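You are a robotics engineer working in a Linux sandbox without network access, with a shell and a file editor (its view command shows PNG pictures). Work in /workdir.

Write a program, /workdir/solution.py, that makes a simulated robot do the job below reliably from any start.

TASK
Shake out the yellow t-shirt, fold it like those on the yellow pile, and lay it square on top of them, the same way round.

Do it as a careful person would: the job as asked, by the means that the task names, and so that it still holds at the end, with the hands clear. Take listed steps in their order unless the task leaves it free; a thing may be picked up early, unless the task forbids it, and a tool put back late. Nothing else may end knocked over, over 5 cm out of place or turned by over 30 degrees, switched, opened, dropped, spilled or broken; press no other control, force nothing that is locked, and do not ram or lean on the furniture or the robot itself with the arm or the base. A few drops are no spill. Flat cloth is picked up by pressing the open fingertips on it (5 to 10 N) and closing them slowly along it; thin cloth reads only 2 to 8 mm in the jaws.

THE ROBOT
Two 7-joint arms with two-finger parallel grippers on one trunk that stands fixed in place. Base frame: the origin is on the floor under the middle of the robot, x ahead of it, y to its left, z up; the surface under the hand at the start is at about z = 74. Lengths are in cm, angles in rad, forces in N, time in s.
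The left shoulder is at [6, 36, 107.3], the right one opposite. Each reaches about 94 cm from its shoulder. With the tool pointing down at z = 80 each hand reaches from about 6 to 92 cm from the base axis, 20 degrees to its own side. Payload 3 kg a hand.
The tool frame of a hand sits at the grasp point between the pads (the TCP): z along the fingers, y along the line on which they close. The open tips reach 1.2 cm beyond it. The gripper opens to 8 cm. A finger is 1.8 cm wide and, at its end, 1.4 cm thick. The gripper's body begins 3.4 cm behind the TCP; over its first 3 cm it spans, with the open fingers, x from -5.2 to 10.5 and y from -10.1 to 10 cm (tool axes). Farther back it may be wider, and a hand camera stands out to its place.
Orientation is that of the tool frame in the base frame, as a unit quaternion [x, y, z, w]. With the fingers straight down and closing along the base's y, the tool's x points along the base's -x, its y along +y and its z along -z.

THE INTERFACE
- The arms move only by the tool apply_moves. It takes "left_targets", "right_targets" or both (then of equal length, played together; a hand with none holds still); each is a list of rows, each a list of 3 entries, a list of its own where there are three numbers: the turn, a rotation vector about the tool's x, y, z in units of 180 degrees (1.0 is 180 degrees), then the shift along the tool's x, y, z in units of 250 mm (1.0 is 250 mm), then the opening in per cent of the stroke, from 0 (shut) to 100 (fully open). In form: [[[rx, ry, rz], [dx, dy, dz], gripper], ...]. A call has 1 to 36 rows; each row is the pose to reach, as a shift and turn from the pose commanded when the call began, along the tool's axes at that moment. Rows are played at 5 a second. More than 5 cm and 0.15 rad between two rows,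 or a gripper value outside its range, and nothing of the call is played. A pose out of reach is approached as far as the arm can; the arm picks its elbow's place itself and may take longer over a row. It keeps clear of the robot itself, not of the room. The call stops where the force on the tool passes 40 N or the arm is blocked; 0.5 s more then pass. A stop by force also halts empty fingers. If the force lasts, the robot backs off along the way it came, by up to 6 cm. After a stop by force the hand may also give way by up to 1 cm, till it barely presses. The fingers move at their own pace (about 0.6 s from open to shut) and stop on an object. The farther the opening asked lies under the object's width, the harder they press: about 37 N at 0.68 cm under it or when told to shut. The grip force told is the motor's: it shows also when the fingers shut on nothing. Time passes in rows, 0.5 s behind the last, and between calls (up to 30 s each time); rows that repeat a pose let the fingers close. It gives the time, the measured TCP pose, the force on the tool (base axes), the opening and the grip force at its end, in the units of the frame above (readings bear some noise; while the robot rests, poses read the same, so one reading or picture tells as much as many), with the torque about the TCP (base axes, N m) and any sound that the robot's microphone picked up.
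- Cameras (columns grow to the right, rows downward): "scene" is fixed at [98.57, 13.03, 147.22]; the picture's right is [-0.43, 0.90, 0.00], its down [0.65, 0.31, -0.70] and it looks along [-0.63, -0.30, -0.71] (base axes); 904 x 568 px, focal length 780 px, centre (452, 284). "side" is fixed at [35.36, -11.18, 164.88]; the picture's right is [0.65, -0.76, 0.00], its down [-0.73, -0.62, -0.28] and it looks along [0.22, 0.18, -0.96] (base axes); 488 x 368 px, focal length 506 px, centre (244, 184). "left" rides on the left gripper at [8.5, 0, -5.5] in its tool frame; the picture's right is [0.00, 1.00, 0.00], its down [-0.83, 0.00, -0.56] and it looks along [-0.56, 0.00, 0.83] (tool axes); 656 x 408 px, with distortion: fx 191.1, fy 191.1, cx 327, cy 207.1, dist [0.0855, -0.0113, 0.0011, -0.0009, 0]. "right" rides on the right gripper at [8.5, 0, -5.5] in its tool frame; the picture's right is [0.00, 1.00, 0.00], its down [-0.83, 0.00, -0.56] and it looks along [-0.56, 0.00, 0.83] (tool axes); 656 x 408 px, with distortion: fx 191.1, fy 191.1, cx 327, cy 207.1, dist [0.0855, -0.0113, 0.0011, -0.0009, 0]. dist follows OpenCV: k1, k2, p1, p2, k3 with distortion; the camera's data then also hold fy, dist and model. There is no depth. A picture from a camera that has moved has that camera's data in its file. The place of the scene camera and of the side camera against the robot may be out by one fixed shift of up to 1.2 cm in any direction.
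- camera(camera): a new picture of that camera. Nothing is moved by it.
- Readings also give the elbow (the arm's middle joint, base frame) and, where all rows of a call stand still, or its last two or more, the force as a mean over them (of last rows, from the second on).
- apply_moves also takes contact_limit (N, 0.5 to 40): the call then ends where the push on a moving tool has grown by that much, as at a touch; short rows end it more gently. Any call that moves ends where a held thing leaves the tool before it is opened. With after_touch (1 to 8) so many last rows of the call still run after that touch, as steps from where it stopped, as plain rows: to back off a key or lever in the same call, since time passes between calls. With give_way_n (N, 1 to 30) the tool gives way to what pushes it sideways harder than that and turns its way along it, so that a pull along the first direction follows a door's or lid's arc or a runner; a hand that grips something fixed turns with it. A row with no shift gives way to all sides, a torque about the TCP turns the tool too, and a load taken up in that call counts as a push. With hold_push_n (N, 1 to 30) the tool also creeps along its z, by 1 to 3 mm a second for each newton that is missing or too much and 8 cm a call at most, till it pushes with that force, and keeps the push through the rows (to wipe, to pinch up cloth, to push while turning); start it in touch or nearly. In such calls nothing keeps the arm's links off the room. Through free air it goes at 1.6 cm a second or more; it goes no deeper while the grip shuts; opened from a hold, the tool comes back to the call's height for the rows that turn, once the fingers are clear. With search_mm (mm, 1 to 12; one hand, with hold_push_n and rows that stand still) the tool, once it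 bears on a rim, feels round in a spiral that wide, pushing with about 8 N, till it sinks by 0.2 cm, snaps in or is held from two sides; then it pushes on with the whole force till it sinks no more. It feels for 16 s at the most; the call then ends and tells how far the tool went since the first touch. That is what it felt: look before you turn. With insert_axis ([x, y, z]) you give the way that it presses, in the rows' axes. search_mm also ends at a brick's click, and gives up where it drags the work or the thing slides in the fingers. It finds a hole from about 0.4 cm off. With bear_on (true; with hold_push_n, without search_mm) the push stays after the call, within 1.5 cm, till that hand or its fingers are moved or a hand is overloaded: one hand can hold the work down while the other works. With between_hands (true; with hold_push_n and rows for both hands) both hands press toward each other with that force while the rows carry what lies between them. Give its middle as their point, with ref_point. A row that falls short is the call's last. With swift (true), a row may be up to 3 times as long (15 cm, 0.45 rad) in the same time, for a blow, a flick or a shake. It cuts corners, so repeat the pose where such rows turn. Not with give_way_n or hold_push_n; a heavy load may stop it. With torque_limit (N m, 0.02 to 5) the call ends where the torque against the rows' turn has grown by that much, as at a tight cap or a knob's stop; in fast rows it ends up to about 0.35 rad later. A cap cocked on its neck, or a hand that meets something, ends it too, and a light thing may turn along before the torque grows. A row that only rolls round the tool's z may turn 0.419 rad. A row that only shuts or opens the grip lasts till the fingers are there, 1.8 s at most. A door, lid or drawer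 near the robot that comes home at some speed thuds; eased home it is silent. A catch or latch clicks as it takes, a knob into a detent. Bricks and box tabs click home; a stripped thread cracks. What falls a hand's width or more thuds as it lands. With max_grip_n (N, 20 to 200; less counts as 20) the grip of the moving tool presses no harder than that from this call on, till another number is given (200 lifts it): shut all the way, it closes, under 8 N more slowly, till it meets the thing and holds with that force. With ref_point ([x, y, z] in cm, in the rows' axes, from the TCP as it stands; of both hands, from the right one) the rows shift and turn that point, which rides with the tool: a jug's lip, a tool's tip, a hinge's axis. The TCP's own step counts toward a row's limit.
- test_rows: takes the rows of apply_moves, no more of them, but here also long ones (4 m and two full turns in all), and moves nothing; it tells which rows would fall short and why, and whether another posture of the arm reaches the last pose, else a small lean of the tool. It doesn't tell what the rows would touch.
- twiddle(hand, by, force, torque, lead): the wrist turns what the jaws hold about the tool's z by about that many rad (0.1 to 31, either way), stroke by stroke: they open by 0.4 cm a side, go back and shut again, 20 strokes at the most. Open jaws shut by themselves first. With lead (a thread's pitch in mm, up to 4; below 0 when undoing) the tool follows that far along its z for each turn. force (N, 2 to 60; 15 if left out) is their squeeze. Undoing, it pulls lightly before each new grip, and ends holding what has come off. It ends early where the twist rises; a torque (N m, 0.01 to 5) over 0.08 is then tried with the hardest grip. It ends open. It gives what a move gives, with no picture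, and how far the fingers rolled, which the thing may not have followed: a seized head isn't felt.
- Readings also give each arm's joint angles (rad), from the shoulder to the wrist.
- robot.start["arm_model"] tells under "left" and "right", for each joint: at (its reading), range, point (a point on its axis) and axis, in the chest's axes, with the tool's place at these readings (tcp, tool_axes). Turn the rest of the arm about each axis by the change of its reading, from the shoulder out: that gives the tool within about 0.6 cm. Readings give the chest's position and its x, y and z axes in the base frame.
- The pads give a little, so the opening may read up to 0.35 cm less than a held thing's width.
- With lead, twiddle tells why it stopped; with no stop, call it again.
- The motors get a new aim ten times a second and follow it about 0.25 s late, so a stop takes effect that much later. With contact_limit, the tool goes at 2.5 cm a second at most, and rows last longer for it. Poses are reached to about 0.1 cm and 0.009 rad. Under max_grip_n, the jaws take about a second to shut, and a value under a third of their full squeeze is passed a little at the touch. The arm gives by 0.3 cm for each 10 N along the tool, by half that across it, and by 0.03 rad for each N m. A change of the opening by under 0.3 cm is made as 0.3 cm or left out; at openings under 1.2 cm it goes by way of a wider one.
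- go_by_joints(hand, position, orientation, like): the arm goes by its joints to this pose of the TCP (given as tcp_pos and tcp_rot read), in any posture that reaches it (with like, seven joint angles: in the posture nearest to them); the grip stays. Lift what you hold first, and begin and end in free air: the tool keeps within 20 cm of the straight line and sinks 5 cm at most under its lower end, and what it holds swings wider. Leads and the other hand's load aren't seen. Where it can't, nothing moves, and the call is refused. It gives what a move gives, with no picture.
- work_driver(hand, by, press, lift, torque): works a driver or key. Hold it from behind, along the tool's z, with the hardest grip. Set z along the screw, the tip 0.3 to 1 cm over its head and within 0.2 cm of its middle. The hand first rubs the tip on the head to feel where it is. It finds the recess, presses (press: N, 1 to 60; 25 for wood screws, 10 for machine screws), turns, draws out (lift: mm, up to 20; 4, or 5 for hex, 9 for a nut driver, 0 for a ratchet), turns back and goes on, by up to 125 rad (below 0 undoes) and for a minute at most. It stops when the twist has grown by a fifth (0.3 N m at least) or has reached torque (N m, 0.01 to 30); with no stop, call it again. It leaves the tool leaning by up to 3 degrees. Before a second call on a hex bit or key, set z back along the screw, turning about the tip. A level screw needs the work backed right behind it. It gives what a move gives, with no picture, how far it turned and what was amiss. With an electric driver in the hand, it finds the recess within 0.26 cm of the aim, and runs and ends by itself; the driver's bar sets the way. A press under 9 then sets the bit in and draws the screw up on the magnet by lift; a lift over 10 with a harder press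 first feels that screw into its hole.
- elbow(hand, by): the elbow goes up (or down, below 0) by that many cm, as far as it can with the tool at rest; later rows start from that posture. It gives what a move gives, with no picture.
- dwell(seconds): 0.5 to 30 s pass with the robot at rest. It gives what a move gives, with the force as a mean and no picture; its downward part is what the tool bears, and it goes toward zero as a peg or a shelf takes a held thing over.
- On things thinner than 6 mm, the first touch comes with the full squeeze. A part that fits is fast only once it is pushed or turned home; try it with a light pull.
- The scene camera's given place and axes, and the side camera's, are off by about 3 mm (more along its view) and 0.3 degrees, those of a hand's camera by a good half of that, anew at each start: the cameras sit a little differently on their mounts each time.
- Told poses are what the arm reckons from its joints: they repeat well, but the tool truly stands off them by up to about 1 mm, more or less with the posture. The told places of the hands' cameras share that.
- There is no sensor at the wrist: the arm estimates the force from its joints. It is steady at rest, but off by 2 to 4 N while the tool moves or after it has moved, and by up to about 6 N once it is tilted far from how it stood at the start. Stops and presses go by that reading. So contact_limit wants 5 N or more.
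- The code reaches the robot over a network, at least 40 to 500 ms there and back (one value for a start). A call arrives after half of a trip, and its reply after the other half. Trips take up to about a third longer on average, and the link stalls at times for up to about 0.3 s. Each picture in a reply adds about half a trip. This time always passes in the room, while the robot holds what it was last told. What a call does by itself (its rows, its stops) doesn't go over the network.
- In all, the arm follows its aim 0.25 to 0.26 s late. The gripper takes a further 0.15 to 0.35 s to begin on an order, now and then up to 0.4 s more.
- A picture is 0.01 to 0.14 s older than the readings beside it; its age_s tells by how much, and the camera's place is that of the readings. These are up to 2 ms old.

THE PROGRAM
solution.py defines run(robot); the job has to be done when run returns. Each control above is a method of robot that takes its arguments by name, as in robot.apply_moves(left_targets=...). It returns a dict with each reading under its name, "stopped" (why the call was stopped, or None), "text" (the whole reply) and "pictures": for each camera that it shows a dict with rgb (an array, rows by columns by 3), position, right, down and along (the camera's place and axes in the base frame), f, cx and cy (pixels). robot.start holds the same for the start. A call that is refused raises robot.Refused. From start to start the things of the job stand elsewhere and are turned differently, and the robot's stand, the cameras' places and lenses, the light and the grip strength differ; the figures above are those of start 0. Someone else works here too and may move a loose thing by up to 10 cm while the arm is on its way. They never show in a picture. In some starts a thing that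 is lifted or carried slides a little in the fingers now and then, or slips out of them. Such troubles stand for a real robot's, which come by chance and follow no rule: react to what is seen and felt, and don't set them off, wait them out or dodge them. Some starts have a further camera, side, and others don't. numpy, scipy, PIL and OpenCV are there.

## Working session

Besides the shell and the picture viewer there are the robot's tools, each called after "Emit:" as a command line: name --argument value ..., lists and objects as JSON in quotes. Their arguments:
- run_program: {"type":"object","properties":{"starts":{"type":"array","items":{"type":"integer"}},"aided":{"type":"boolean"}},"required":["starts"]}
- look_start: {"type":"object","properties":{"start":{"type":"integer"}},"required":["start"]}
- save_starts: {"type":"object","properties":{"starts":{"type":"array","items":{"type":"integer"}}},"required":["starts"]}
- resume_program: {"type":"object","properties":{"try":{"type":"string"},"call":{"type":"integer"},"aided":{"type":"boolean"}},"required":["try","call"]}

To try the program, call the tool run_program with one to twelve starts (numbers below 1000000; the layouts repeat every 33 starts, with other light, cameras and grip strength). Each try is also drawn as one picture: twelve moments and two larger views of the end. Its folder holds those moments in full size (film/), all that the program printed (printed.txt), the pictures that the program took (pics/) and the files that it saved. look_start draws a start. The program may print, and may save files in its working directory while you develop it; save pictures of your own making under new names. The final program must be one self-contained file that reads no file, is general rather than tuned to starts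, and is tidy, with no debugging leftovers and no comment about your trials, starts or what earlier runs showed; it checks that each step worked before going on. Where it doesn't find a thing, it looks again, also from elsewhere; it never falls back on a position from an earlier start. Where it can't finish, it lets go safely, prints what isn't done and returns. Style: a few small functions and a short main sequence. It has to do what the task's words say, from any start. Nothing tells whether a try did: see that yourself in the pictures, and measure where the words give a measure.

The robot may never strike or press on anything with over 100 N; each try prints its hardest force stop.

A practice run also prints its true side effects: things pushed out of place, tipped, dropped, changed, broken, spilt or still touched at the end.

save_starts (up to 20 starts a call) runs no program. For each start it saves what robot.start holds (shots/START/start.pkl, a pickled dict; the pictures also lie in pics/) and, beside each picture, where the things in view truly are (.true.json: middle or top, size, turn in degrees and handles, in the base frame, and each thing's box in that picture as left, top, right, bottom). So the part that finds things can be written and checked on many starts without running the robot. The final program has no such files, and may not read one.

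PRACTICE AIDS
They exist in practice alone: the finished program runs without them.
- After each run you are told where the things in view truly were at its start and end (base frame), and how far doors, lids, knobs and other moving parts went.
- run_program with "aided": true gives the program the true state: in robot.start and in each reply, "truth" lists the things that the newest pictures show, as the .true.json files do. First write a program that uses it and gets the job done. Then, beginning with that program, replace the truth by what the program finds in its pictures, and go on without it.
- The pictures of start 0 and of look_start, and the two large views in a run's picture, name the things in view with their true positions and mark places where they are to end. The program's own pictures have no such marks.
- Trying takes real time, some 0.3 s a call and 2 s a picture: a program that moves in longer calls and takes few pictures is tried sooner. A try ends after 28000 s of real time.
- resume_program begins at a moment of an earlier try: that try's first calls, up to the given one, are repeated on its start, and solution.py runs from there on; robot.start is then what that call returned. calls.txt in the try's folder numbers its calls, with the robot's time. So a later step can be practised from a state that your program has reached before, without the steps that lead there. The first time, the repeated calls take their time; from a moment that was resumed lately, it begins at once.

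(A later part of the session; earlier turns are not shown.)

```bash
cd /workdir; cat /tmp/t21.py; for k in tail far right heap second; do echo "== $k"; python3 /tmp/t21.py $k | tail -70; done
```

```text
import sys,re,glob,ast,numpy as np
rows=[]
for d in sorted(glob.glob('/workdir/runs/025_*')+glob.glob('/workdir/runs/03[1245]_*')):
    L=open(d+'/log.txt').read().split('\n'); yaw=None; k=0; src='heap'; own=None; hand=None
    for i,l in enumerate(L):
        m=re.search(r' l:(\[[^\]]*\])',l)
        if m: hand=np.array(ast.literal_eval(m[1]))
        m=re.search(r'own (\[\[.*?\]\]) neck (\[.*?\])',l)
        if m: own=np.array(ast.literal_eval(m[1])+[ast.literal_eval(m[2])])
        m=re.search(r'hold_push_n l:(\[[^\]]*\]) y([-\d.]+) L([-\d.,]+)',l)
        if m and ' r:' not in l: yaw=float(m[2]); pos=ast.literal_eval(m[1])
        if l.startswith('SETBACK'): src='reheap'
        if l.startswith('next tip'):
            p=ast.literal_eval(l[9:]); src='far' if p[0]>hand[0]+9 else 'right'
        m=re.match(r'tail (\[.*?\]) (\[.*?\]) length ([\d.]+)',l)
        if m:
            k+=1
            nxt=([x for x in L[i+1:] if re.match('tail|fit|SETB|END',x)]+[''])[0]
            res=nxt.split()[3] if nxt.startswith('fit') else '-'
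            lab=''
            if own is not None:
                t=np.r_[ast.literal_eval(m[1]),74.3]; N=['H1','H2','S1','S2','N']
                a=np.linalg.norm(own-hand,axis=1); b=np.linalg.norm(own-t,axis=1)
                f=lambda v:' '.join(f'{N[i]}:{v[i]:.0f}' for i in np.argsort(v)[:2])
                lab=f'held {f(a):12s} tail {f(b):12s}'
            rows.append((src if k!=2 else 'second',-yaw,f"{d[14:]:13s} k{k:<2d} {lab} x{ast.literal_eval(m[1])[0]-hand[0]:+3.0f} len {m[3]} fit {res}"))
            src='tail'
for r in sorted(rows):
    if r[0] in sys.argv[1:]: print(f'{r[0]:6s} turn {r[1]:+.2f}',r[2])
== tail
tail   turn +1.47 031_start48   k11 held S1:1 N:5     tail H1:7 H2:10   x -6 len 48.6 fit -
tail   turn +1.47 034_start46   k9  held H2:3 H1:26   tail S2:2 N:12    x -6 len 52.0 fit -
tail   turn +1.48 025_start12   k6  held H2:2 H1:28   tail S2:2 N:15    x -2 len 55.3 fit 139.2
tail   turn +1.51 031_start37   k10 held S2:3 N:25    tail S1:2 H2:8    x -6 len 48.7 fit -
tail   turn +1.52 034_start46   k5  held H1:3 H2:27   tail N:6 S1:7     x -9 len 51.9 fit -
tail   turn +1.53 031_start58   k10 held H1:8 H2:24   tail S1:7 N:9     x -6 len 54.5 fit -
tail   turn +1.53 032_start70   k8  held S1:3 N:13    tail H1:3 H2:10   x -7 len 50.6 fit -
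tail   turn +1.54 032_start70   k3  held S2:0 N:25    tail H2:3 S1:15   x +6 len 50.8 fit -
tail   turn +1.55 031_start37   k4  held S1:2 N:25    tail H1:3 S2:13   x +2 len 54.6 fit -141.9
tail   turn +1.55 031_start58   k13 held S2:2 N:22    tail H2:3 S1:3    x -5 len 50.7 fit -
tail   turn +1.57 031_start58   k3  held N:5 S2:21    tail H2:3 H1:6    x -6 len 51.1 fit -
tail   turn +1.57 035_start103  k9   x -4 len 46.4 fit -
tail   turn +1.58 025_start24   k7  held S1:3 N:5     tail H1:3 H2:14   x -1 len 45.8 fit -
tail   turn +1.58 034_start46   k8  held N:4 S2:13    tail H2:2 H1:8    x -2 len 47.8 fit -
tail   turn +1.59 032_start91   k7  held H1:3 S2:28   tail S1:3 N:9     x +2 len 53.1 fit 139.4
tail   turn +1.60 031_start37   k5  held H1:2 H2:28   tail S1:4 N:6     x -0 len 52.2 fit -
tail   turn +1.60 035_start123  k4   x -7 len 46.9 fit -
tail   turn +1.61 025_start4    k4  held H2:2 H1:28   tail S2:2 N:9     x -3 len 56.4 fit 140.8
tail   turn +1.61 031_start48   k4  held S2:6 N:11    tail H2:2 H1:12   x -5 len 49.9 fit -
tail   turn +1.61 032_start83   k7  held N:8 S2:10    tail H2:3 H1:15   x +0 len 49.7 fit -
tail   turn +1.63 025_start10   k4  held H2:1 H1:27   tail N:5 S2:6     x -3 len 54.3 fit 135.1
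tail   turn +1.63 034_start46   k7  held H2:4 H1:11   tail N:2 S1:6     x -1 len 49.1 fit -
tail   turn +1.63 035_start114  k6   x -5 len 35.4 fit -
tail   turn +1.64 035_start114  k4   x -9 len 51.5 fit -48.5
tail   turn +1.67 035_start114  k8   x -5 len 49.9 fit -
tail   turn +1.68 031_start43   k4  held N:8 S2:12    tail H2:2 H1:7    x -7 len 49.6 fit -
tail   turn +1.69 031_start40   k8  held H1:2 H2:31   tail S1:1 N:11    x -8 len 55.3 fit 144.2
tail   turn +1.70 025_start3    k6  held N:6 S2:19    tail H2:2 H1:6    x -3 len 45.7 fit -
tail   turn +1.71 031_start52   k5  held H1:2 H2:28   tail S1:5 N:5     x -7 len 53.9 fit 134.8
tail   turn +1.72 031_start48   k5  held H2:3 H1:28   tail S2:2 N:13    x +0 len 57.9 fit 135.9
tail   turn +1.73 031_start58   k15 held S2:3 N:5     tail H1:6 S1:16   x -8 len 37.5 fit -
tail   turn +1.75 031_start37   k7  held S2:2 H1:3    tail S1:2 H2:25   x-10 len 49.8 fit -
tail   turn +1.79 025_start19   k4  held N:3 S2:15    tail H2:1 H1:13   x -6 len 52.1 fit -54.9
tail   turn +1.79 035_start111  k4   x -6 len 48.7 fit -
tail   turn +1.81 031_start43   k7  held H2:1 H1:28   tail N:5 S2:13    x-12 len 53.3 fit -91.8
tail   turn +1.83 025_start29   k3  held S2:1 N:25    tail H2:2 S1:11   x +5 len 56.1 fit -134.9
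tail   turn +1.84 031_start43   k9  held H2:2 H1:28   tail S2:5 N:13    x -7 len 55.8 fit 134.3
tail   turn +1.84 032_start81   k4  held N:8 S1:20    tail H1:3 H2:8    x -5 len 53.7 fit -59.2
tail   turn +1.85 031_start48   k7  held N:2 S2:25    tail H1:8 H2:10   x +0 len 51.5 fit -
tail   turn +1.86 032_start59   k4  held H2:5 H1:22   tail S2:2 N:10    x -2 len 49.6 fit -
tail   turn +1.89 032_start59   k8  held H2:2 H1:29   tail S2:2 N:12    x -6 len 58.0 fit 136.7
tail   turn +1.92 025_start7    k6  held H2:1 H1:28   tail S2:3 N:8     x -1 len 56.2 fit 140.4
tail   turn +1.92 031_start58   k4  held H2:5 H1:24   tail N:2 S2:9     x -7 len 52.7 fit -
tail   turn +1.93 031_start48   k12 held H1:7 H2:26   tail N:3 S1:4     x +1 len 55.2 fit 176.1
tail   turn +1.96 031_start48   k10 held H1:12 H2:16  tail N:4 S1:4     x -4 len 52.4 fit -
tail   turn +1.97 031_start37   k12 held H1:2 H2:29   tail S1:3 N:13    x-10 len 56.6 fit 140.1
tail   turn +1.97 031_start43   k5  held H2:1 H1:28   tail N:4 S2:12    x -2 len 54.9 fit 56.0
tail   turn +1.97 032_start81   k11 held N:9 S2:19    tail H2:4 H1:10   x -3 len 54.3 fit -112.0
tail   turn +1.98 025_start29   k4  held H2:2 H1:29   tail S2:2 S1:18   x-13 len 56.6 fit 142.5
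tail   turn +1.99 031_start58   k9  held S1:1 N:9     tail H1:6 H2:12   x -4 len 46.0 fit -
tail   turn +2.01 025_start7    k3  held N:8 S2:10    tail H2:2 H1:22   x -8 len 54.2 fit 32.3
tail   turn +2.03 035_start114  k9   x -1 len 49.3 fit -
tail   turn +2.07 025_start3    k5  held H2:4 H1:17   tail N:7 S2:7     x +3 len 49.9 fit -
tail   turn +2.07 031_start43   k8  held N:2 S2:14    tail H2:2 H1:13   x -4 len 51.0 fit -
tail   turn +2.09 032_start91   k5  held H1:3 H2:27   tail S1:3 N:6     x -4 len 50.8 fit -
tail   turn +2.11 025_start7    k4  held H2:3 H1:28   tail N:10 S2:11   x +3 len 53.2 fit -29.0
tail   turn +2.11 031_start58   k12 held S1:2 H2:2    tail S2:2 N:22    x -6 len 52.2 fit -
tail   turn +2.14 025_start12   k5  held S2:4 N:6     tail H2:2 H1:24   x -5 len 52.9 fit -46.3
tail   turn +2.14 031_start40   k3  held N:7 S2:13    tail H2:2 H1:13   x -4 len 53.8 fit 33.0
tail   turn +2.17 025_start3    k4  held N:8 S2:18    tail H2:5 H1:13   x -4 len 52.9 fit 31.8
tail   turn +2.18 031_start48   k9  held N:4 S1:14    tail H1:5 H2:13   x -3 len 49.2 fit -
tail   turn +2.21 031_start58   k5  held N:1 S2:26    tail H2:2 H1:7    x -4 len 54.1 fit -87.9
tail   turn +2.22 025_start3    k8  held S2:8 N:16    tail H2:0 S1:11   x +1 len 51.1 fit -140.2
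tail   turn +2.22 031_start48   k13 held N:2 S1:3     tail H1:3 H2:8    x -6 len 50.8 fit -
tail   turn +2.23 031_start58   k6  held H1:15 H2:20  tail N:1 S1:9     x +3 len 54.5 fit -
tail   turn +2.30 025_start19   k5  held H2:1 H1:28   tail N:7 S2:9     x -2 len 53.4 fit 130.7
tail   turn +2.31 025_start4    k3  held S2:10 N:10   tail H2:2 S1:22   x -1 len 54.3 fit -50.1
tail   turn +2.32 025_start7    k5  held S2:10 N:11   tail H2:2 H1:21   x -6 len 53.5 fit -48.7
tail   turn +2.35 031_start43   k6  held N:3 S2:12    tail H2:2 H1:13   x -2 len 51.9 fit -
tail   turn +2.38 025_start10   k3  held N:2 S2:20    tail H2:2 H1:11   x +1 len 52.9 fit 20.5
== far
far    turn -0.49 035_start103  k19  x -2 len 51.6 fit 52.6
far    turn -0.41 035_start122  k7   x -4 len 57.7 fit 138.6
far    turn -0.37 035_start106  k8   x -3 len 55.8 fit 138.2
far    turn -0.29 035_start106  k24  x -2 len 52.6 fit -3.9
far    turn -0.27 035_start123  k9   x -7 len 51.4 fit 179.0
far    turn -0.26 035_start103  k6   x -6 len 52.9 fit 62.1
far    turn -0.25 035_start103  k5   x -4 len 53.0 fit 62.7
far    turn -0.25 035_start106  k7   x -5 len 51.5 fit -12.4
far    turn -0.24 035_start103  k21  x -4 len 41.5 fit -
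far    turn -0.21 035_start103  k15  x -7 len 50.8 fit 86.5
far    turn -0.21 035_start123  k11  x -5 len 52.6 fit 59.2
far    turn -0.20 035_start103  k7   x-10 len 52.3 fit 137.5
far    turn -0.19 032_start91   k3  held H1:1 H2:27   tail S1:3 N:7     x -3 len 51.6 fit -
far    turn -0.19 035_start103  k13  x -5 len 52.5 fit -40.9
far    turn -0.18 035_start106  k14  x -2 len 41.3 fit -
far    turn -0.17 035_start124  k4   x -2 len 55.2 fit -138.2
far    turn -0.16 035_start106  k22  x -8 len 52.7 fit 59.7
far    turn -0.15 032_start73   k3  held H1:2 S1:2    tail S2:7 N:13    x -3 len 41.8 fit -
far    turn -0.15 035_start123  k7   x -6 len 52.1 fit 177.6
far    turn -0.13 032_start81   k8  held H1:3 H2:25   tail N:3 S1:3     x -8 len 50.6 fit -
far    turn -0.13 035_start106  k3   x -2 len 40.4 fit -
far    turn -0.11 035_start103  k11  x -5 len 51.6 fit -104.2
far    turn -0.11 035_start106  k23  x -8 len 51.7 fit -178.7
far    turn -0.11 035_start122  k17  x +1 len 54.7 fit -179.5
far    turn -0.07 035_start103  k20  x -8 len 54.9 fit 175.2
far    turn -0.05 035_start103  k4   x -8 len 54.6 fit 54.4
far    turn -0.05 035_start106  k27  x -6 len 50.7 fit -
far    turn -0.05 035_start123  k12  x -8 len 52.5 fit 130.6
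far    turn -0.03 035_start103  k3   x -8 len 53.1 fit -179.5
far    turn -0.01 035_start123  k10  x -5 len 52.1 fit 176.3
far    turn +0.01 035_start122  k18  x -6 len 56.4 fit 137.5
far    turn +0.05 035_start106  k25  x +1 len 51.3 fit 116.8
far    turn +0.07 035_start103  k14  x -6 len 53.2 fit -40.8
far    turn +0.09 035_start106  k6   x -1 len 53.3 fit 177.3
far    turn +0.11 035_start103  k12  x -1 len 51.9 fit 173.9
far    turn +0.13 035_start123  k8   x -4 len 52.3 fit 60.0
far    turn +0.22 035_start114  k12  x -6 len 55.8 fit 141.6
far    turn +0.35 035_start103  k23  x +1 len 55.3 fit -136.7
far    turn +0.41 032_start81   k5  held S2:2 N:26    tail H2:2 S1:10   x +4 len 53.7 fit -139.9
far    turn +0.47 032_start81   k12 held S1:2 N:26    tail H1:6 S2:9    x -4 len 55.8 fit -145.1
far    turn +0.47 035_start114  k5   x -3 len 36.1 fit -
far    turn +1.76 032_start81   k6  held H2:2 H1:27   tail S2:6 N:11    x -6 len 54.0 fit 130.8
== right
right  turn +1.40 032_start81   k13 held H1:2 H2:28   tail S1:3 N:10    x -8 len 57.9 fit 136.3
right  turn +1.68 035_start106  k13  x -7 len 52.6 fit -27.8
right  turn +1.76 035_start103  k17  x -7 len 56.4 fit 135.7
right  turn +1.88 035_start103  k24  x -4 len 56.6 fit 142.2
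right  turn +2.04 035_start122  k15  x-12 len 55.0 fit 143.4
right  turn +2.12 035_start124  k5   x -5 len 56.0 fit 136.7
== heap
heap   turn +0.36 035_start111  k1   x +1 len 48.6 fit -
heap   turn +0.45 025_start7    k1  held S2:2 N:25    tail H2:2 S1:5    x -0 len 48.7 fit -
heap   turn +0.45 031_start40   k1  held S2:1 N:25    tail H2:2 S1:4    x -1 len 48.7 fit -
heap   turn +0.45 031_start45   k1  held S2:1 N:25    tail H2:2 S1:8    x -0 len 48.3 fit -
heap   turn +0.49 035_start106  k1   x -2 len 48.1 fit -
heap   turn +0.53 032_start73   k1  held S2:1 N:24    tail H2:2 S1:6    x -1 len 49.1 fit -
heap   turn +0.55 032_start70   k1  held S2:1 N:24    tail H2:3 S1:4    x +1 len 48.7 fit -
heap   turn +0.58 025_start19   k1  held S2:1 N:24    tail H2:2 S1:11   x -3 len 49.0 fit -
heap   turn +0.58 035_start118  k1   x -1 len 49.0 fit -
heap   turn +0.61 025_start4    k1  held S2:2 N:24    tail H2:2 S1:9    x -1 len 48.4 fit -
heap   turn +0.61 032_start59   k1  held S2:1 N:24    tail H2:5 S1:9    x -0 len 47.1 fit -
heap   turn +0.62 031_start62   k1  held S2:1 N:25    tail H2:2 S1:11   x -3 len 49.4 fit -
heap   turn +0.62 032_start38   k1  held S2:2 N:25    tail H2:3 S1:6    x +0 len 49.3 fit -
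heap   turn +0.63 031_start52   k1  held S2:2 N:24    tail H2:3 S1:9    x -1 len 48.7 fit -
heap   turn +0.63 035_start114  k1   x -0 len 48.3 fit -
heap   turn +0.64 025_start25   k1  held S2:2 N:25    tail H2:3 S1:5    x -3 len 48.9 fit -
heap   turn +0.64 031_start37   k1  held S2:1 N:24    tail H2:3 S1:6    x +0 len 46.8 fit -
heap   turn +0.65 025_start29   k1  held S2:2 N:24    tail S1:1 H2:3    x -1 len 47.9 fit -
heap   turn +0.67 031_start33   k1  held S2:1 N:25    tail H2:3 S1:5    x -0 len 48.9 fit -
heap   turn +0.67 035_start103  k1   x -0 len 48.9 fit -
heap   turn +0.68 032_start46   k1  held S2:2 N:25    tail H2:3 S1:5    x +1 len 49.3 fit -
heap   turn +0.69 025_start0    k1  held S2:1 N:25    tail H2:3 S1:4    x -2 len 48.7 fit -
heap   turn +0.69 031_start48   k1  held S2:2 N:24    tail H2:2 S1:9    x +0 len 49.3 fit -
heap   turn +0.69 035_start123  k1   x +4 len 47.8 fit -
heap   turn +0.70 025_start10   k1  held S2:2 N:24    tail H2:2 S1:5    x -2 len 48.1 fit -
heap   turn +0.72 031_start36   k1  held S2:2 N:26    tail H2:3 S1:4    x -2 len 49.3 fit -
heap   turn +0.72 032_start81   k1  held S2:1 N:24    tail H2:3 S1:6    x -1 len 48.6 fit -
heap   turn +0.73 025_start24   k1  held S2:1 N:25    tail H2:2 S1:7    x +5 len 48.7 fit -
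heap   turn +0.74 025_start12   k1  held S2:1 N:25    tail H2:2 S1:6    x -0 len 49.6 fit -
heap   turn +0.75 025_start15   k1  held S2:1 N:24    tail H2:3 S1:9    x -4 len 49.2 fit -
heap   turn +0.75 032_start69   k1  held S2:1 N:24    tail H2:2 S1:8    x -0 len 49.2 fit -
heap   turn +0.75 032_start91   k1  held S2:1 N:24    tail H2:2 S1:9    x -3 len 48.3 fit -
heap   turn +0.76 031_start58   k1  held S2:2 N:25    tail H2:2 S1:4    x -2 len 48.8 fit -
heap   turn +0.78 035_start122  k1   x +3 len 49.8 fit -
heap   turn +0.78 035_start132  k1   x -3 len 48.6 fit -
heap   turn +0.79 031_start43   k1  held S2:2 N:25    tail H2:2 S1:7    x +0 len 50.0 fit -
heap   turn +0.79 032_start53   k1  held S2:1 N:25    tail H2:3 S1:5    x -4 len 48.4 fit -
heap   turn +0.79 035_start109  k1   x -2 len 48.2 fit -
heap   turn +0.80 035_start102  k1   x -2 len 48.6 fit -
heap   turn +0.82 035_start124  k1   x -1 len 48.6 fit -
heap   turn +0.83 031_start57   k1  held S2:4 N:26    tail H2:2 S1:3    x +2 len 49.7 fit -
heap   turn +0.84 025_start3    k1  held S2:2 N:24    tail H2:2 S1:9    x +1 len 49.1 fit -
heap   turn +0.92 032_start60   k1  held S2:2 N:25    tail H2:2 S1:5    x -2 len 49.4 fit -
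heap   turn +0.93 032_start49   k1  held S2:2 N:25    tail H2:3 S1:6    x -0 len 48.9 fit -
heap   turn +0.97 025_start17   k1  held S2:2 N:25    tail H2:3 S1:4    x -2 len 48.5 fit -
heap   turn +0.98 032_start83   k1  held S2:2 N:25    tail H2:3 S1:3    x -3 len 48.2 fit -
heap   turn +0.98 035_start116  k1   x -3 len 49.4 fit -
heap   turn +1.00 034_start46   k1  held H2:10 H1:14  tail N:1 S2:4     x +6 len 32.6 fit -
heap   turn +1.01 031_start50   k1  held S2:1 N:24    tail H2:3 S1:8    x -2 len 48.7 fit -
== second
second turn -1.44 025_start7    k2  held H2:1 H1:28   tail N:6 S2:8     x +6 len 54.3 fit 51.4
second turn -1.42 032_start73   k2  held H2:2 H1:28   tail S2:8 N:11    x +8 len 55.7 fit 177.9
second turn -1.40 034_start46   k2  held S1:12 H2:17  tail S2:3 N:8     x +6 len 34.4 fit -
second turn -1.34 031_start40   k2  held H2:2 H1:29   tail N:5 S2:8     x +2 len 56.1 fit 53.3
second turn -1.33 035_start103  k2   x+10 len 51.7 fit 53.8
second turn -1.30 035_start106  k2   x+10 len 55.3 fit 43.6
second turn -1.25 032_start83   k2  held H2:3 H1:29   tail S2:6 N:7     x +7 len 54.5 fit 51.8
second turn -1.20 025_start4    k2  held H2:3 H1:28   tail S2:3 N:9     x +2 len 55.4 fit 51.8
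second turn -1.01 032_start91   k2  held H2:4 H1:28   tail N:6 S2:11    x +5 len 56.6 fit 54.5
second turn -0.86 025_start10   k2  held H2:2 H1:29   tail N:5 S2:6     x +1 len 51.8 fit 63.7
second turn +1.45 035_start122  k2   x +0 len 56.7 fit 136.4
second turn +1.52 031_start57   k2  held H2:2 H1:31   tail S2:6 N:18    x-10 len 56.8 fit 133.7
second turn +1.53 025_start24   k2  held H2:2 H1:29   tail S2:2 N:19    x-10 len 56.5 fit 135.6
second turn +1.56 031_start37   k2  held H2:3 H1:28   tail S2:2 N:11    x -8 len 46.2 fit -
second turn +1.59 032_start59   k2  held H2:5 H1:28   tail S2:1 N:13    x-13 len 49.7 fit -
second turn +1.63 032_start70   k2  held H2:2 H1:31   tail S2:1 N:5     x -7 len 52.2 fit -
second turn +1.64 035_start123  k2   x-10 len 52.1 fit 140.9
second turn +1.65 025_start29   k2  held S1:2 H2:3    tail S2:0 N:24    x-10 len 51.7 fit -177.2
second turn +1.66 032_start46   k2  held H2:2 H1:29   tail S2:3 N:9     x -1 len 58.2 fit 136.8
second turn +1.67 032_start49   k2  held H2:2 H1:30   tail S2:1 N:8     x -7 len 53.4 fit 139.0
second turn +1.69 035_start111  k2   x -4 len 57.2 fit 138.2
second turn +1.69 035_start124  k2   x -6 len 56.9 fit 140.5
second turn +1.70 031_start43   k2  held H2:3 H1:28   tail S2:3 N:6     x +0 len 57.3 fit 134.7
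second turn +1.72 025_start3    k2  held H2:3 H1:28   tail S2:3 N:10    x +2 len 58.2 fit 135.3
second turn +1.73 035_start114  k2   x -7 len 55.7 fit 140.5
second turn +1.74 025_start12   k2  held H2:2 H1:29   tail S2:1 N:14    x -4 len 57.2 fit 139.6
second turn +1.78 032_start38   k2  held H2:2 H1:28   tail S2:2 N:15    x -3 len 57.2 fit 139.3
second turn +1.79 025_start17   k2  held H2:1 H1:28   tail S2:2 N:9     x -1 len 57.5 fit 136.6
second turn +1.79 031_start33   k2  held H2:3 H1:29   tail S2:1 N:12    x -4 len 57.1 fit 136.9
second turn +1.79 032_start60   k2  held H2:1 H1:29   tail S2:2 N:16    x -0 len 59.5 fit 137.9
second turn +1.81 025_start0    k2  held H2:2 H1:28   tail S2:2 N:8     x -2 len 58.2 fit 136.6
second turn +1.82 032_start81   k2  held H2:2 H1:28   tail S2:1 N:15    x -4 len 58.3 fit 136.8
second turn +1.83 035_start109  k2   x -5 len 58.3 fit 138.9
second turn +1.84 031_start52   k2  held H2:2 H1:29   tail S2:3 N:11    x -0 len 57.8 fit 137.3
second turn +1.84 035_start118  k2   x -1 len 58.0 fit 138.7
second turn +1.85 031_start45   k2  held H2:3 H1:28   tail S2:1 N:12    x -0 len 58.5 fit 136.9
second turn +1.85 031_start58   k2  held H2:2 H1:29   tail N:5 S2:15    x -5 len 51.5 fit -
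second turn +1.86 031_start36   k2  held H2:1 H1:28   tail S2:2 N:10    x -0 len 58.0 fit 135.9
second turn +1.86 031_start50   k2  held H2:2 H1:28   tail S2:2 N:9     x -2 len 58.2 fit 134.7
second turn +1.90 031_start48   k2  held H2:1 H1:28   tail S2:2 N:12    x +0 len 57.4 fit 138.5
second turn +1.90 035_start116  k2   x -7 len 57.6 fit 137.2
second turn +1.90 035_start132  k2   x -0 len 58.1 fit 136.5
second turn +1.91 035_start102  k2   x -1 len 57.7 fit 138.8
second turn +1.92 025_start25   k2  held H2:1 H1:28   tail S2:2 N:10    x -6 len 56.9 fit 136.7
second turn +1.99 025_start15   k2  held H2:2 H1:28   tail S2:2 N:9     x +0 len 58.2 fit 136.7
second turn +2.00 025_start19   k2  held H2:3 H1:28   tail S2:2 N:7     x +1 len 57.7 fit 136.4
second turn +2.01 032_start69   k2  held H2:2 H1:30   tail S2:1 N:11    x +5 len 58.8 fit 136.7
second turn +2.03 031_start62   k2  held H2:2 H1:28   tail S2:2 N:9     x +3 len 55.6 fit 137.9
second turn +2.05 032_start53   k2  held H2:2 H1:30   tail S2:1 N:11    x -9 len 55.6 fit 139.8
```

```bash
cd /workdir; diff dev/p_core_032.py dev/p_core.py; diff dev/p_job_032.py dev/p_job.py; cat dev/brief.sh; cat dev/offline.py; cat dev/fake.py | head -120; ls runs | tail -50
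```

```text
24c24
< FOLD_LINE, FOLD_SPAN = 10.1, 19.5   # the first side folds under this far from the shirt's middle, the second this far from it
---
> FOLD_LINE, FOLD_SPAN = 10.6, 20.0   # the first side folds under this far from the shirt's middle, the second this far from it
26c26
< ATTEMPTS, PATIENCE = 12, 500        # no new attempt is begun after so many, or after so many seconds
---
> ATTEMPTS, PATIENCE = 12, 1500       # no new attempt is begun after so many, or after so many seconds
78c78
<         self.near = max(self.edge + 3, 38)
---
>         self.near, self.lane = np.clip(self.edge + 3, 38, 49), max(self.edge + 16, 51)
220c220
<     start, along = np.array([site.near + 13, site.home[Y] + 21]), np.array([0, 1])
---
>     start, along = np.array([site.lane, site.home[Y] + 21]), np.array([0, 1])
255c255
<     far = (min(site.near + 48, 90), site.y)
---
>     far = (min(site.near + 48, 92), site.y)
271c271
<         if length > 53:
---
>         if length > 50.5:
340,341c340,341
<     square = -1.7 < strip.width - site.pile.width < 0.8 and strip.length > 45 and strip.filled_by(mask) > 0.92
<     if not square or len(marks) < 30 or not -2.8 < marks[:, 0].mean() < 0.8:
---
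>     square = -1.5 < strip.width - site.pile.width < 1.1 and strip.length > 45 and strip.filled_by(mask) > 0.92
>     if not square or len(marks) < 30 or not -2.6 < marks[:, 0].mean() < 1:
364c364
<         spot = strip.middle + 0.3 * strip.down + SIDE[hand] * 5.3 * line
---
>         spot = strip.middle + 0.3 * strip.down + SIDE[hand] * 5.5 * line
406c406
< def check_stack(site, print_place):
---
> def check_stack(site, strip, print_place):
413c413,414
<     fits = (pile.outside(points) < [2.3, 2.8]).all() and np.ptp(local[:, 0]) < pile.width + 2.9 and bulge(local) < 1.5
---
>     narrow = np.ptp(local[:, 0]) < min(pile.width + 3.3, strip.width + 3)
>     fits = narrow and (pile.outside(points) < [2.4, 2.8]).all() and bulge(local) < 1.5
426c427
<     check_stack(site, print_place)
---
>     check_stack(site, strip, print_place)
438c439
<             tail, end = (site.near + 13, site.strip_y + 8), (site.near + 26, site.strip_y - 14)
---
>             tail, end = (site.lane, site.strip_y + 8), (site.lane + 13, site.strip_y - 14)
for d in /workdir/runs/$1_*; do echo "== $d"; grep -E "^[a-zA-Z]|STOP|MISS" $d/log.txt | sed "s/[{}']//g; s/, /,/g; s/: /:/g; s/ F\[[^]]*\]//g; s/ q\[[^]]*\]//g" | cut -c1-${C:-210} | grep -Ev "${V:-^site}"; done
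import sys,glob,os,time,copy; sys.path.insert(0,'/workdir/dev'); os.chdir('/tmp')
from fake import Fake
exec(open('/workdir/solution.py').read())
log=lambda *a:None; log_move=lambda *a:None; log_look=lambda *a:None
L={0:(56,-43.3),1:(56,-33.3),3:(61,-48.3),4:(51,-18.3),5:(46,-28.3),7:(46,-13.3),10:(46,-43.3),14:(56,-23.3),15:(61,-38.3),17:(76,-33.3),19:(51,-48.3),24:(61,-23.3),25:(66,-43.3),29:(56,-38.3)}
def rect(c,ang,w,l):
    f=Frame(c,ang); q=f.local(GRID); return (abs(q[...,0])<w/2)&(abs(q[...,1])<l/2)
play=Arms.play; stat={}
def play2(s,rows,**o):
    stat['over']=max(stat.get('over',0),max(abs(overreach(h,r[h])) for r in rows for h in r))
    stat['gap']=min(stat.get('gap',99),s.least_gap(rows))
    stat['yaw']=min(stat.get('yaw',9),min(yaw_room(h,r[h][:2],r[h][YAW]) for r in rows for h in r))
    return play(s,rows,**o)
Arms.play=play2
for n in [int(a) for a in sys.argv[1:]] or L:
    px,py=L[n]; px-=0.4; r=Fake(n); arms=Arms(r); site=Site.__new__(Site); site.arms=arms
    site.pile=Box((px,py),np.pi,20.4,22.7); site.edge=px-24.6; site.height=3.4; site.slid=False
    site.near=np.clip(site.edge+3,38,49); site.lane=max(site.edge+16,51); site.plan_room(); d=out_of_reach(site.pile)
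    out=[f"{n} d={d:.1f} sy={site.strip_y:.0f}"]
    def step(name,f,branch=False):
        global arms
        stat.clear(); a=copy.deepcopy(arms) if branch else None
        try: res=f()
        except Setback as e: out.append(f"{name}:!{e}"); res=None
        if stat.get('over',0)>0.6 or stat.get('gap',9)<2.5 or stat.get('yaw',1)<0: out.append(f"{name}:o{stat['over']:.1f},g{stat['gap']:.1f},y{stat['yaw']:.1f}")
        if branch: arms=a; site.arms=a
        return res
    site.cloth_in=lambda v: rect((site.lane,py+76-20),np.pi/2,6,40)
    site.view_pile=lambda *a:(site.pile_picture(),rect(site.pile.middle,np.pi,20.4,22.7))
    step('mp',lambda:[site.pile_picture(s) for s in (12,-12,0)])
    step('survey',lambda:site.survey())
    step('p1',lambda:pinch(arms,plan_pinch(arms,{'left':np.array([px-8,py+50])},heading(0.6))))
    spot,axis=tip_toward(places(step('trail',lambda:trail(arms,site))),heading(-np.pi/2))
    step('hc1',lambda:hands_clear(arms,site),True)
    step('p2',lambda:pinch(arms,plan_pinch(arms,{'right':spot},across(axis))))
    step('diag',lambda:lay_diagonal(arms,site,54))
    fr=Frame((np.clip(site.edge+8,41,55)+19.5,site.y-14),np.radians(137))
    step('p3',lambda:pinch(arms,plan_pinch(arms,{'right':fr.at((-10.75,2.6))},fr.sideways,turn=wrap(np.pi/2-fr.angle))))
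    out.append(f"sh y{arms.pose['right'][YAW]:.1f} L{np.hypot(*arms.pose['right'][LEAN]):.2f}")
    step('flat',lambda:lay_flat(Pair(arms,43.6),site,4))
    step('survey',lambda:site.survey())
    fr=Frame((site.near+7,site.y-24),np.pi/2)
    step('p4',lambda:pinch(arms,plan_pinch(arms,{'right':fr.at((-9.8,2.4)),'left':fr.at((-9.8,45))},fr.sideways)))
    step('hc2',lambda:hands_clear(arms,site),True)
    step('folded',lambda:lay_folded(Pair(arms),site)); pass
    step('survey',lambda:site.survey(0.8,(site.y+site.strip_y)/2))
    strip=Box((max(site.edge+2.5,43)+10.5,site.strip_y-0.3),np.pi/2,19.8,47.4)
    step('bring',lambda:bring_in_reach(arms,site,strip)); out.append(f"slid{site.pile.middle[1]-py:.1f}")
    if site.slid: step('survey',lambda:site.survey(0.8,(site.y+site.strip_y)/2))
    pair=step('lift',lambda:lift_middle(arms,strip))
    step('hc3',lambda:hands_clear(arms,site),True); pair.arms=arms
    log=lambda *a:out.append(str(a[1])) if a[0]=='run-up' else None
    step('lay',lambda:lay_on_pile(pair,site.pile,site.height))
    step('hc4',lambda:hands_clear(arms,site),True)
    step('aside',lambda:arms.move({"left": [site.aside("left")]}, speed=50)); step('pp',lambda:site.pile_picture())
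    def unc():
        pinch(arms, plan_pinch(arms, {"right": site.pile.at((0,5))}, heading(np.pi / 2), TABLE + site.height + 2)); arms.move({"right": [to(z=TABLE + 20)]}); hands_clear(arms,site)
    step('uncover',unc,True)
    step('hc5',lambda:hands_clear(arms,site))
    step('back',lambda:put_pile_back(arms,site)); step('hc6',lambda:hands_clear(arms,site))
    print(*out,f"t={arms.reply['t']:.0f}",flush=True)
"""A kinematic stand-in for the robot, to catch crashes and clearance/reach problems before a real try."""
import pickle, numpy as np, json, glob
from scipy.spatial.transform import Rotation as Rot
class Fake:
    class Refused(Exception): pass
    def __init__(s, n):
        s.start=pickle.load(open(f'/workdir/shots/{n}/start.pkl','rb'))
        th={}
        for f in glob.glob(f'/workdir/shots/{n}/pics/*.true.json'):
            for t in json.load(open(f))['things']: th[(t['name'],tuple(t['centre']))]=t
        s.start['truth']=sorted(th.values(),key=lambda t:-t['centre'][2])
        s.r=dict(s.start)
    def apply_moves(s, **kw):
        r=dict(s.r); n=0
        for h in ('left','right'):
            rows=kw.get(h+'_targets')
            if rows is None: continue
            assert 1<=len(rows)<=36
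            k=3 if kw.get('swift') else 1
            prev=(Rot.identity(),np.zeros(3))
            for rv,d,g in rows:
                q=Rot.from_rotvec(np.array(rv)*np.pi); d=np.array(d)*25
                assert np.linalg.norm(d-prev[1])<=5*k and (prev[0].inv()*q).magnitude()<=0.15*k and 0<=g<=100,(h,d-prev[1],(prev[0].inv()*q).magnitude())
                prev=(q,d)
            R=Rot.from_quat(r[h+'_tcp_rot'])
            r[h+'_tcp_pos']=(np.array(r[h+'_tcp_pos'])+R.apply(d)).tolist(); r[h+'_tcp_rot']=(R*q).as_quat().tolist()
            if 'hold_push_n' in kw: r[h+'_tcp_pos'][2]=75.4
            r[h+'_opening']=max(0.3,g*0.08); n=len(rows)
        r['t']+=n*0.2+0.8; r['stopped']=None
        s.r=r; return r
    def camera(s,camera): return {'pictures':{camera:s.start['pictures'][camera]},'truth':s.start['truth']}
025_start19
025_start24
025_start25
025_start29
025_start3
025_start4
025_start7
026_start24
027_start3
028_start24
029_start24
030_start24
031_start33
031_start36
031_start37
031_start40
031_start43
031_start45
031_start48
031_start50
031_start52
031_start57
031_start58
031_start62
032_start38
032_start46
032_start49
032_start53
032_start59
032_start60
032_start69
032_start70
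032_start73
032_start81
032_start83
032_start91
033_start46
034_start46
035_start102
035_start103
035_start106
035_start109
035_start111
035_start114
035_start116
035_start118
035_start122
035_start123
035_start124
035_start132
```

```bash
cd /workdir; grep -n -E "SETBACK|MISS|^site|^pile|^stack|^strip" runs/035_start116/log.txt | cut -c1-260 | head -40; awk '/^stack/{f=1} f' runs/035_start116/log.txt | head -40 | cut -c1-420
```

```text
11:site [76.0, -33.5] -3.118 [20.3, 22.6, 3.4, 50.8, 49.0, 8.0, 27.2, 21.3]
94:strip [64.3, 3.5] 1.59 [21.1, 47.1] 0.962 396 [-2.0, 13.6]
98:pile [76.1, -33.5] 3.142 [20.3, 22.6] 0.95
105:[88] t=216.5 w=1546 n=6 g64 contact_limit r:[76.2, -36.1, 76.3] y-1.57 L-0.01,0.35 F[1.4, -0.3, 2.6] o7.99 q[-0.2, 0.2, 0.3, 1.3] MISS 2.3 STOP stopped in row 4 (right hand): the force on the tool changed by as much as was asked; the 
107:[90] t=220.0 w=1549 n=6 g62 contact_limit r:[76.1, -34.7, 76.2] y-1.57 L-0.01,0.35 F[0.4, 1.1, 0.4] o7.99 q[-0.2, 0.2, 0.3, 1.3] MISS 4.5 STOP stopped in row 3 (right hand): the force on the tool changed by as much as was asked; the 
109:[92] t=223.8 w=1553 n=8 g61 contact_limit r:[76.2, -32.5, 76.5] y-1.57 L-0.01,0.35 F[1.1, 1.6, 1.6] o7.99 q[-0.2, 0.2, 0.3, 1.3] MISS 5.9 STOP stopped in row 4 (right hand): the force on the tool changed by as much as was asked; the 
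111:[94] t=227.2 w=1555 n=8 g60 contact_limit r:[76.2, -31.3, 76.3] y-1.57 L-0.00,0.35 F[1.0, 0.3, 1.0] o7.99 q[-0.1, 0.2, 0.3, 1.3] MISS 8.4 STOP stopped in row 3 (right hand): the force on the tool changed by as much as was asked; the 
116:pile [76.3, -19.8] -3.079 [20.3, 22.7] 0.94
119:[101] t=237.8 w=1565 n=4 g62 contact_limit r:[77.1, -30.2, 76.2] y-1.51 L-0.02,0.35 F[1.2, 1.0, 0.4] o7.99 q[-0.1, 0.2, 0.3, 1.3] MISS 2.1 STOP stopped in row 3 (right hand): the force on the tool changed by as much as was asked; the 
121:[103] t=241.7 w=1569 n=6 g61 contact_limit r:[77.1, -27.9, 76.5] y-1.51 L-0.02,0.35 F[1.0, 0.4, 0.6] o7.99 q[-0.1, 0.2, 0.3, 1.3] MISS 2.6 STOP stopped in row 4 (right hand): the force on the tool changed by as much as was asked; the 
123:[105] t=245.6 w=1573 n=6 g60 contact_limit r:[77.1, -25.4, 76.4] y-1.51 L-0.02,0.35 F[0.7, 0.2, 0.9] o7.99 q[-0.0, 0.2, 0.3, 1.3] MISS 3.0 STOP stopped in row 4 (right hand): the force on the tool changed by as much as was asked; the 
128:pile [76.2, -13.8] -3.031 [20.3, 22.7] 0.94
136:pile [75.8, -12.2] -2.976 [20.4, 22.7] 0.94
140:strip [64.3, 3.5] 1.59 [21.1, 47.1] 0.961 418 [-2.0, 13.8]
154:stack [-1.2, -1.5] [3.0, 0.8] [24.6, 24.9] bulge 1.2 423 [0.4, -0.4]
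156:SETBACK the shirt does not lie square on the pile
162:pile [76.4, -13.0] -2.984 [25.2, 25.4] 0.92
181:[155] t=340.3 w=2005 n=34 g11 r:[68.2, 31.2, 130.3] y-0.01 L0.95,1.01 F[-1.4, -0.1, -0.3] o0.53 q[0.8, 0.1, -0.2, 0.9] MISS 52.6 
192:SETBACK the right hand fell short
195:[158] t=346.4 w=2046 n=27 g11 r:[67.4, 33.4, 125.4] y0.01 L0.91,1.01 F[-0.7, 0.2, -0.3] o0.49 q[0.8, -0.0, -0.0, 0.9] MISS 49.2 
206:SETBACK the right hand fell short
209:[161] t=351.4 w=2078 n=26 g11 r:[67.0, 34.1, 123.8] y0.01 L0.89,1.00 F[-0.8, -1.2, 0.9] o0.49 q[0.9, -0.0, -0.0, 0.9] MISS 48.2 
220:SETBACK the right hand fell short
223:[164] t=356.9 w=2110 n=25 g11 r:[66.9, 34.5, 122.8] y0.00 L0.88,1.00 F[-1.8, -1.3, 0.0] o0.49 q[0.9, -0.0, 0.0, 0.9] MISS 47.5 
234:SETBACK the right hand fell short
237:[167] t=361.4 w=2135 n=25 g11 r:[66.8, 34.8, 122.2] y0.00 L0.87,1.00 F[-0.8, 0.1, -0.8] o0.49 q[0.9, -0.0, -0.0, 0.9] MISS 47.1 
248:SETBACK the right hand fell short
251:[170] t=365.7 w=2159 n=25 g11 r:[66.6, 34.8, 122.2] y-0.00 L0.87,1.00 F[-1.7, -1.1, -0.2] o0.49 q[0.9, -0.0, -0.0, 0.9] MISS 47.2 
262:SETBACK the right hand fell short
265:[173] t=370.2 w=2186 n=25 g11 r:[66.5, 34.9, 122.3] y-0.00 L0.87,1.00 F[-1.8, -0.8, 0.0] o0.49 q[0.9, -0.0, -0.0, 0.9] MISS 47.4 
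276:SETBACK the right hand fell short
279:[176] t=374.5 w=2215 n=25 g11 r:[66.5, 35.0, 122.2] y0.00 L0.86,1.01 F[-1.3, -0.6, 1.5] o0.49 q[0.9, 0.0, 0.0, 0.9] MISS 47.3 
290:SETBACK the right hand fell short
293:[179] t=379.3 w=2243 n=25 g11 r:[66.4, 35.0, 122.2] y-0.00 L0.86,1.00 F[-1.8, -0.5, 0.1] o0.49 q[0.9, -0.0, 0.0, 0.9] MISS 47.4 
304:SETBACK the right hand fell short
307:[182] t=384.6 w=2292 n=25 g11 r:[66.3, 35.1, 122.2] y-0.00 L0.86,1.00 F[-1.3, 0.3, 1.2] o0.49 q[0.9, -0.0, 0.0, 0.9] MISS 47.5 
318:SETBACK the right hand fell short
321:[185] t=388.9 w=2343 n=25 g11 r:[66.3, 35.1, 122.2] y0.00 L0.86,1.01 F[-0.9, -0.4, 0.3] o0.49 q[0.9, 0.0, 0.0, 0.9] MISS 47.5 
332:SETBACK the right hand fell short
335:[188] t=393.3 w=2390 n=25 g11 r:[66.3, 35.1, 122.2] y0.00 L0.86,1.01 F[-1.6, -0.8, 1.0] o0.49 q[0.9, -0.0, 0.0, 0.9] MISS 47.4 
stack [-1.2, -1.5] [3.0, 0.8] [24.6, 24.9] bulge 1.2 423 [0.4, -0.4]
[131] look scene 
SETBACK the shirt does not lie square on the pile
[132] t=305.3 w=1852 n=2 g52 l:[42.1, 52.4, 114.6] y0.00 L0.00,0.00 F[-1.0, 3.1, 2.7] o3.66 q[-0.5, 0.1, 0.0, -0.5] r:[77.5, -12.2, 112.3] y0.00 L0.04,0.08 F[1.7, 0.5, 1.0] o3.6 q[0.1, 0.3, -0.1, 0.4] 
[133] t=306.7 w=1853 n=2 g51 swift l:[42.0, 52.4, 111.5] y0.00 L0.00,0.00 F[-0.7, 2.4, 1.8] o3.66 q[-0.5, 0.1, 0.0, -0.5] 
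[134] t=308.9 w=1855 n=6 g48 swift r:[41.5, -47.8, 111.3] y0.00 L0.00,0.00 F[1.4, 1.5, 1.6] o3.6 q[-0.4, 0.0, 0.0, -0.3] 
[135] t=311.2 w=1857 n=7 g50 swift r:[77.5, -12.2, 109.2] y0.00 L-0.01,0.07 F[1.0, 0.7, 1.0] o7.99 q[0.1, 0.4, -0.2, 0.4] 
[136] look right 
pile [76.4, -13.0] -2.984 [25.2, 25.4] 0.92
[137] t=313.4 w=1860 n=5 g14 swift l:[62.9, 26.3, 115.6] y0.00 L-0.20,0.00 F[0.1, 1.4, 2.4] o7.99 q[-0.2, 0.5, -0.0, 0.2] r:[62.6, -9.9, 115.4] y0.00 L-0.20,0.00 F[1.1, 1.0, 1.4] o7.99 q[0.1, 0.4, -0.1, 0.5] 
[138] look left 
[139] look right 
[140] t=315.9 w=1865 n=3 g14 swift l:[76.9, 26.2, 115.6] y0.00 L-0.05,-0.02 F[-0.1, 1.8, 2.9] o7.99 q[-0.1, 0.4, -0.2, 0.2] r:[76.7, -10.1, 115.5] y0.00 L0.08,0.10 F[0.5, 0.5, 1.6] o7.99 q[0.1, 0.4, -0.2, 0.4] 
[141] look left 
[142] look right 
[143] t=318.6 w=1870 n=4 g14 swift l:[51.0, 26.3, 115.6] y0.00 L-0.20,0.00 F[0.9, 3.3, 1.5] o7.99 q[-0.3, 0.4, 0.1, 0.1] r:[50.7, -9.9, 115.3] y0.00 L-0.20,0.00 F[2.2, 0.5, 0.0] o7.99 q[-0.0, 0.5, 0.1, 0.5] 
[144] look left 
[145] look right 
[146] t=321.0 w=1874 n=2 g14 l:[50.9, 26.4, 118.6] y0.00 L-0.20,0.00 F[1.0, 1.7, 0.8] o3.6 q[-0.3, 0.4, 0.1, 0.1] r:[50.6, -10.0, 118.3] y0.00 L-0.20,0.00 F[2.1, 0.5, 0.8] o3.66 q[-0.0, 0.5, 0.1, 0.5] 
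[147] t=322.6 w=1876 n=4 g20 swift l:[42.0, 52.4, 111.6] y0.00 L0.00,0.00 F[0.8, 0.1, 1.9] o3.6 q[-0.5, 0.0, 0.0, -0.5] 
[148] t=324.5 w=1878 n=5 g48 swift r:[41.5, -47.9, 111.3] y0.00 L0.00,0.00 F[1.2, 0.5, 1.3] o3.66 q[-0.3, -0.0, -0.0, -0.3] 
[149] t=326.8 w=1880 n=6 g50 swift r:[81.6, -11.2, 88.9] y0.00 L0.15,0.00 F[-0.3, 0.3, 1.2] o4.26 q[0.2, 0.2, -0.3, 0.5] 
[150] t=328.1 w=1886 n=3 g53 r:[81.6, -11.3, 80.8] y0.00 L0.15,0.00 F[0.3, 0.3, 1.8] o4.26 q[0.2, 0.2, -0.3, 0.5] 
[151] t=331.7 w=1924 n=11 g54 hold_push_n r:[81.7, -11.2, 80.3] y-0.00 L0.15,0.00 F[-0.2, -0.4, 7.4] o0.59 q[0.2, 0.2, -0.3, 0.5] 
[152] t=333.2 w=1941 n=3 g52 r:[81.6, -11.2, 93.7] y-0.00 L0.15,0.00 F[1.2, 0.7, 0.6] o0.59 q[0.2, 0.2, -0.2, 0.4] 
[153] t=334.3 w=1952 n=2 g52 l:[42.0, 52.4, 114.6] y0.00 L0.00,0.00 F[0.3, 0.5, 2.9] o3.6 q[-0.5, 0.1, 0.0, -0.5] 
[154] t=335.4 w=1962 n=2 g52 swift l:[42.0, 52.4, 111.6] y0.00 L0.00,0.00 F[2.1, 1.7, 2.1] o3.6 q[-0.5, 0.1, 0.0, -0.5] 
[155] t=340.3 w=2005 n=34 g11 r:[68.2, 31.2, 130.3] y-0.01 L0.95,1.01 F[-1.4, -0.1, -0.3] o0.53 q[0.8, 0.1, -0.2, 0.9] MISS 52.6 
-0.3]
right_moment: [-0.06, 0.15, 0.06]
right_opening: 0.53
right_finger_force: 15.2
right_joint angles: [0.778, 1.075, 0.147, 0.442, -0.229, 0.246, 0.922]
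right_elbow: [27.71, -12.91, 115.19]
right hand out of reach, approached as far as the arm can: row 19 (row 19: the arm is stretched; short by 0.5 cm and 0.017 rad)
right joints allow a turn about the tool's z of: [1.396, -4.538]
chest position: [0.01, 0.01, 107.29]
chest axes: [[1.0, 0.0, -0.0001], [0.0, 1.0, -0.0001], [0.0001, 0.0001, 1.0]]
SETBACK the right hand fell short
[156] t=341.5 w=2012 n=2 g16 l:[42.0, 52.4, 114.6] y0.00 L0.00,0.00 F[0.0, 0.3, 0.3] o3.6 q[-0.5, 0.1, 0.0, -0.5] 
```

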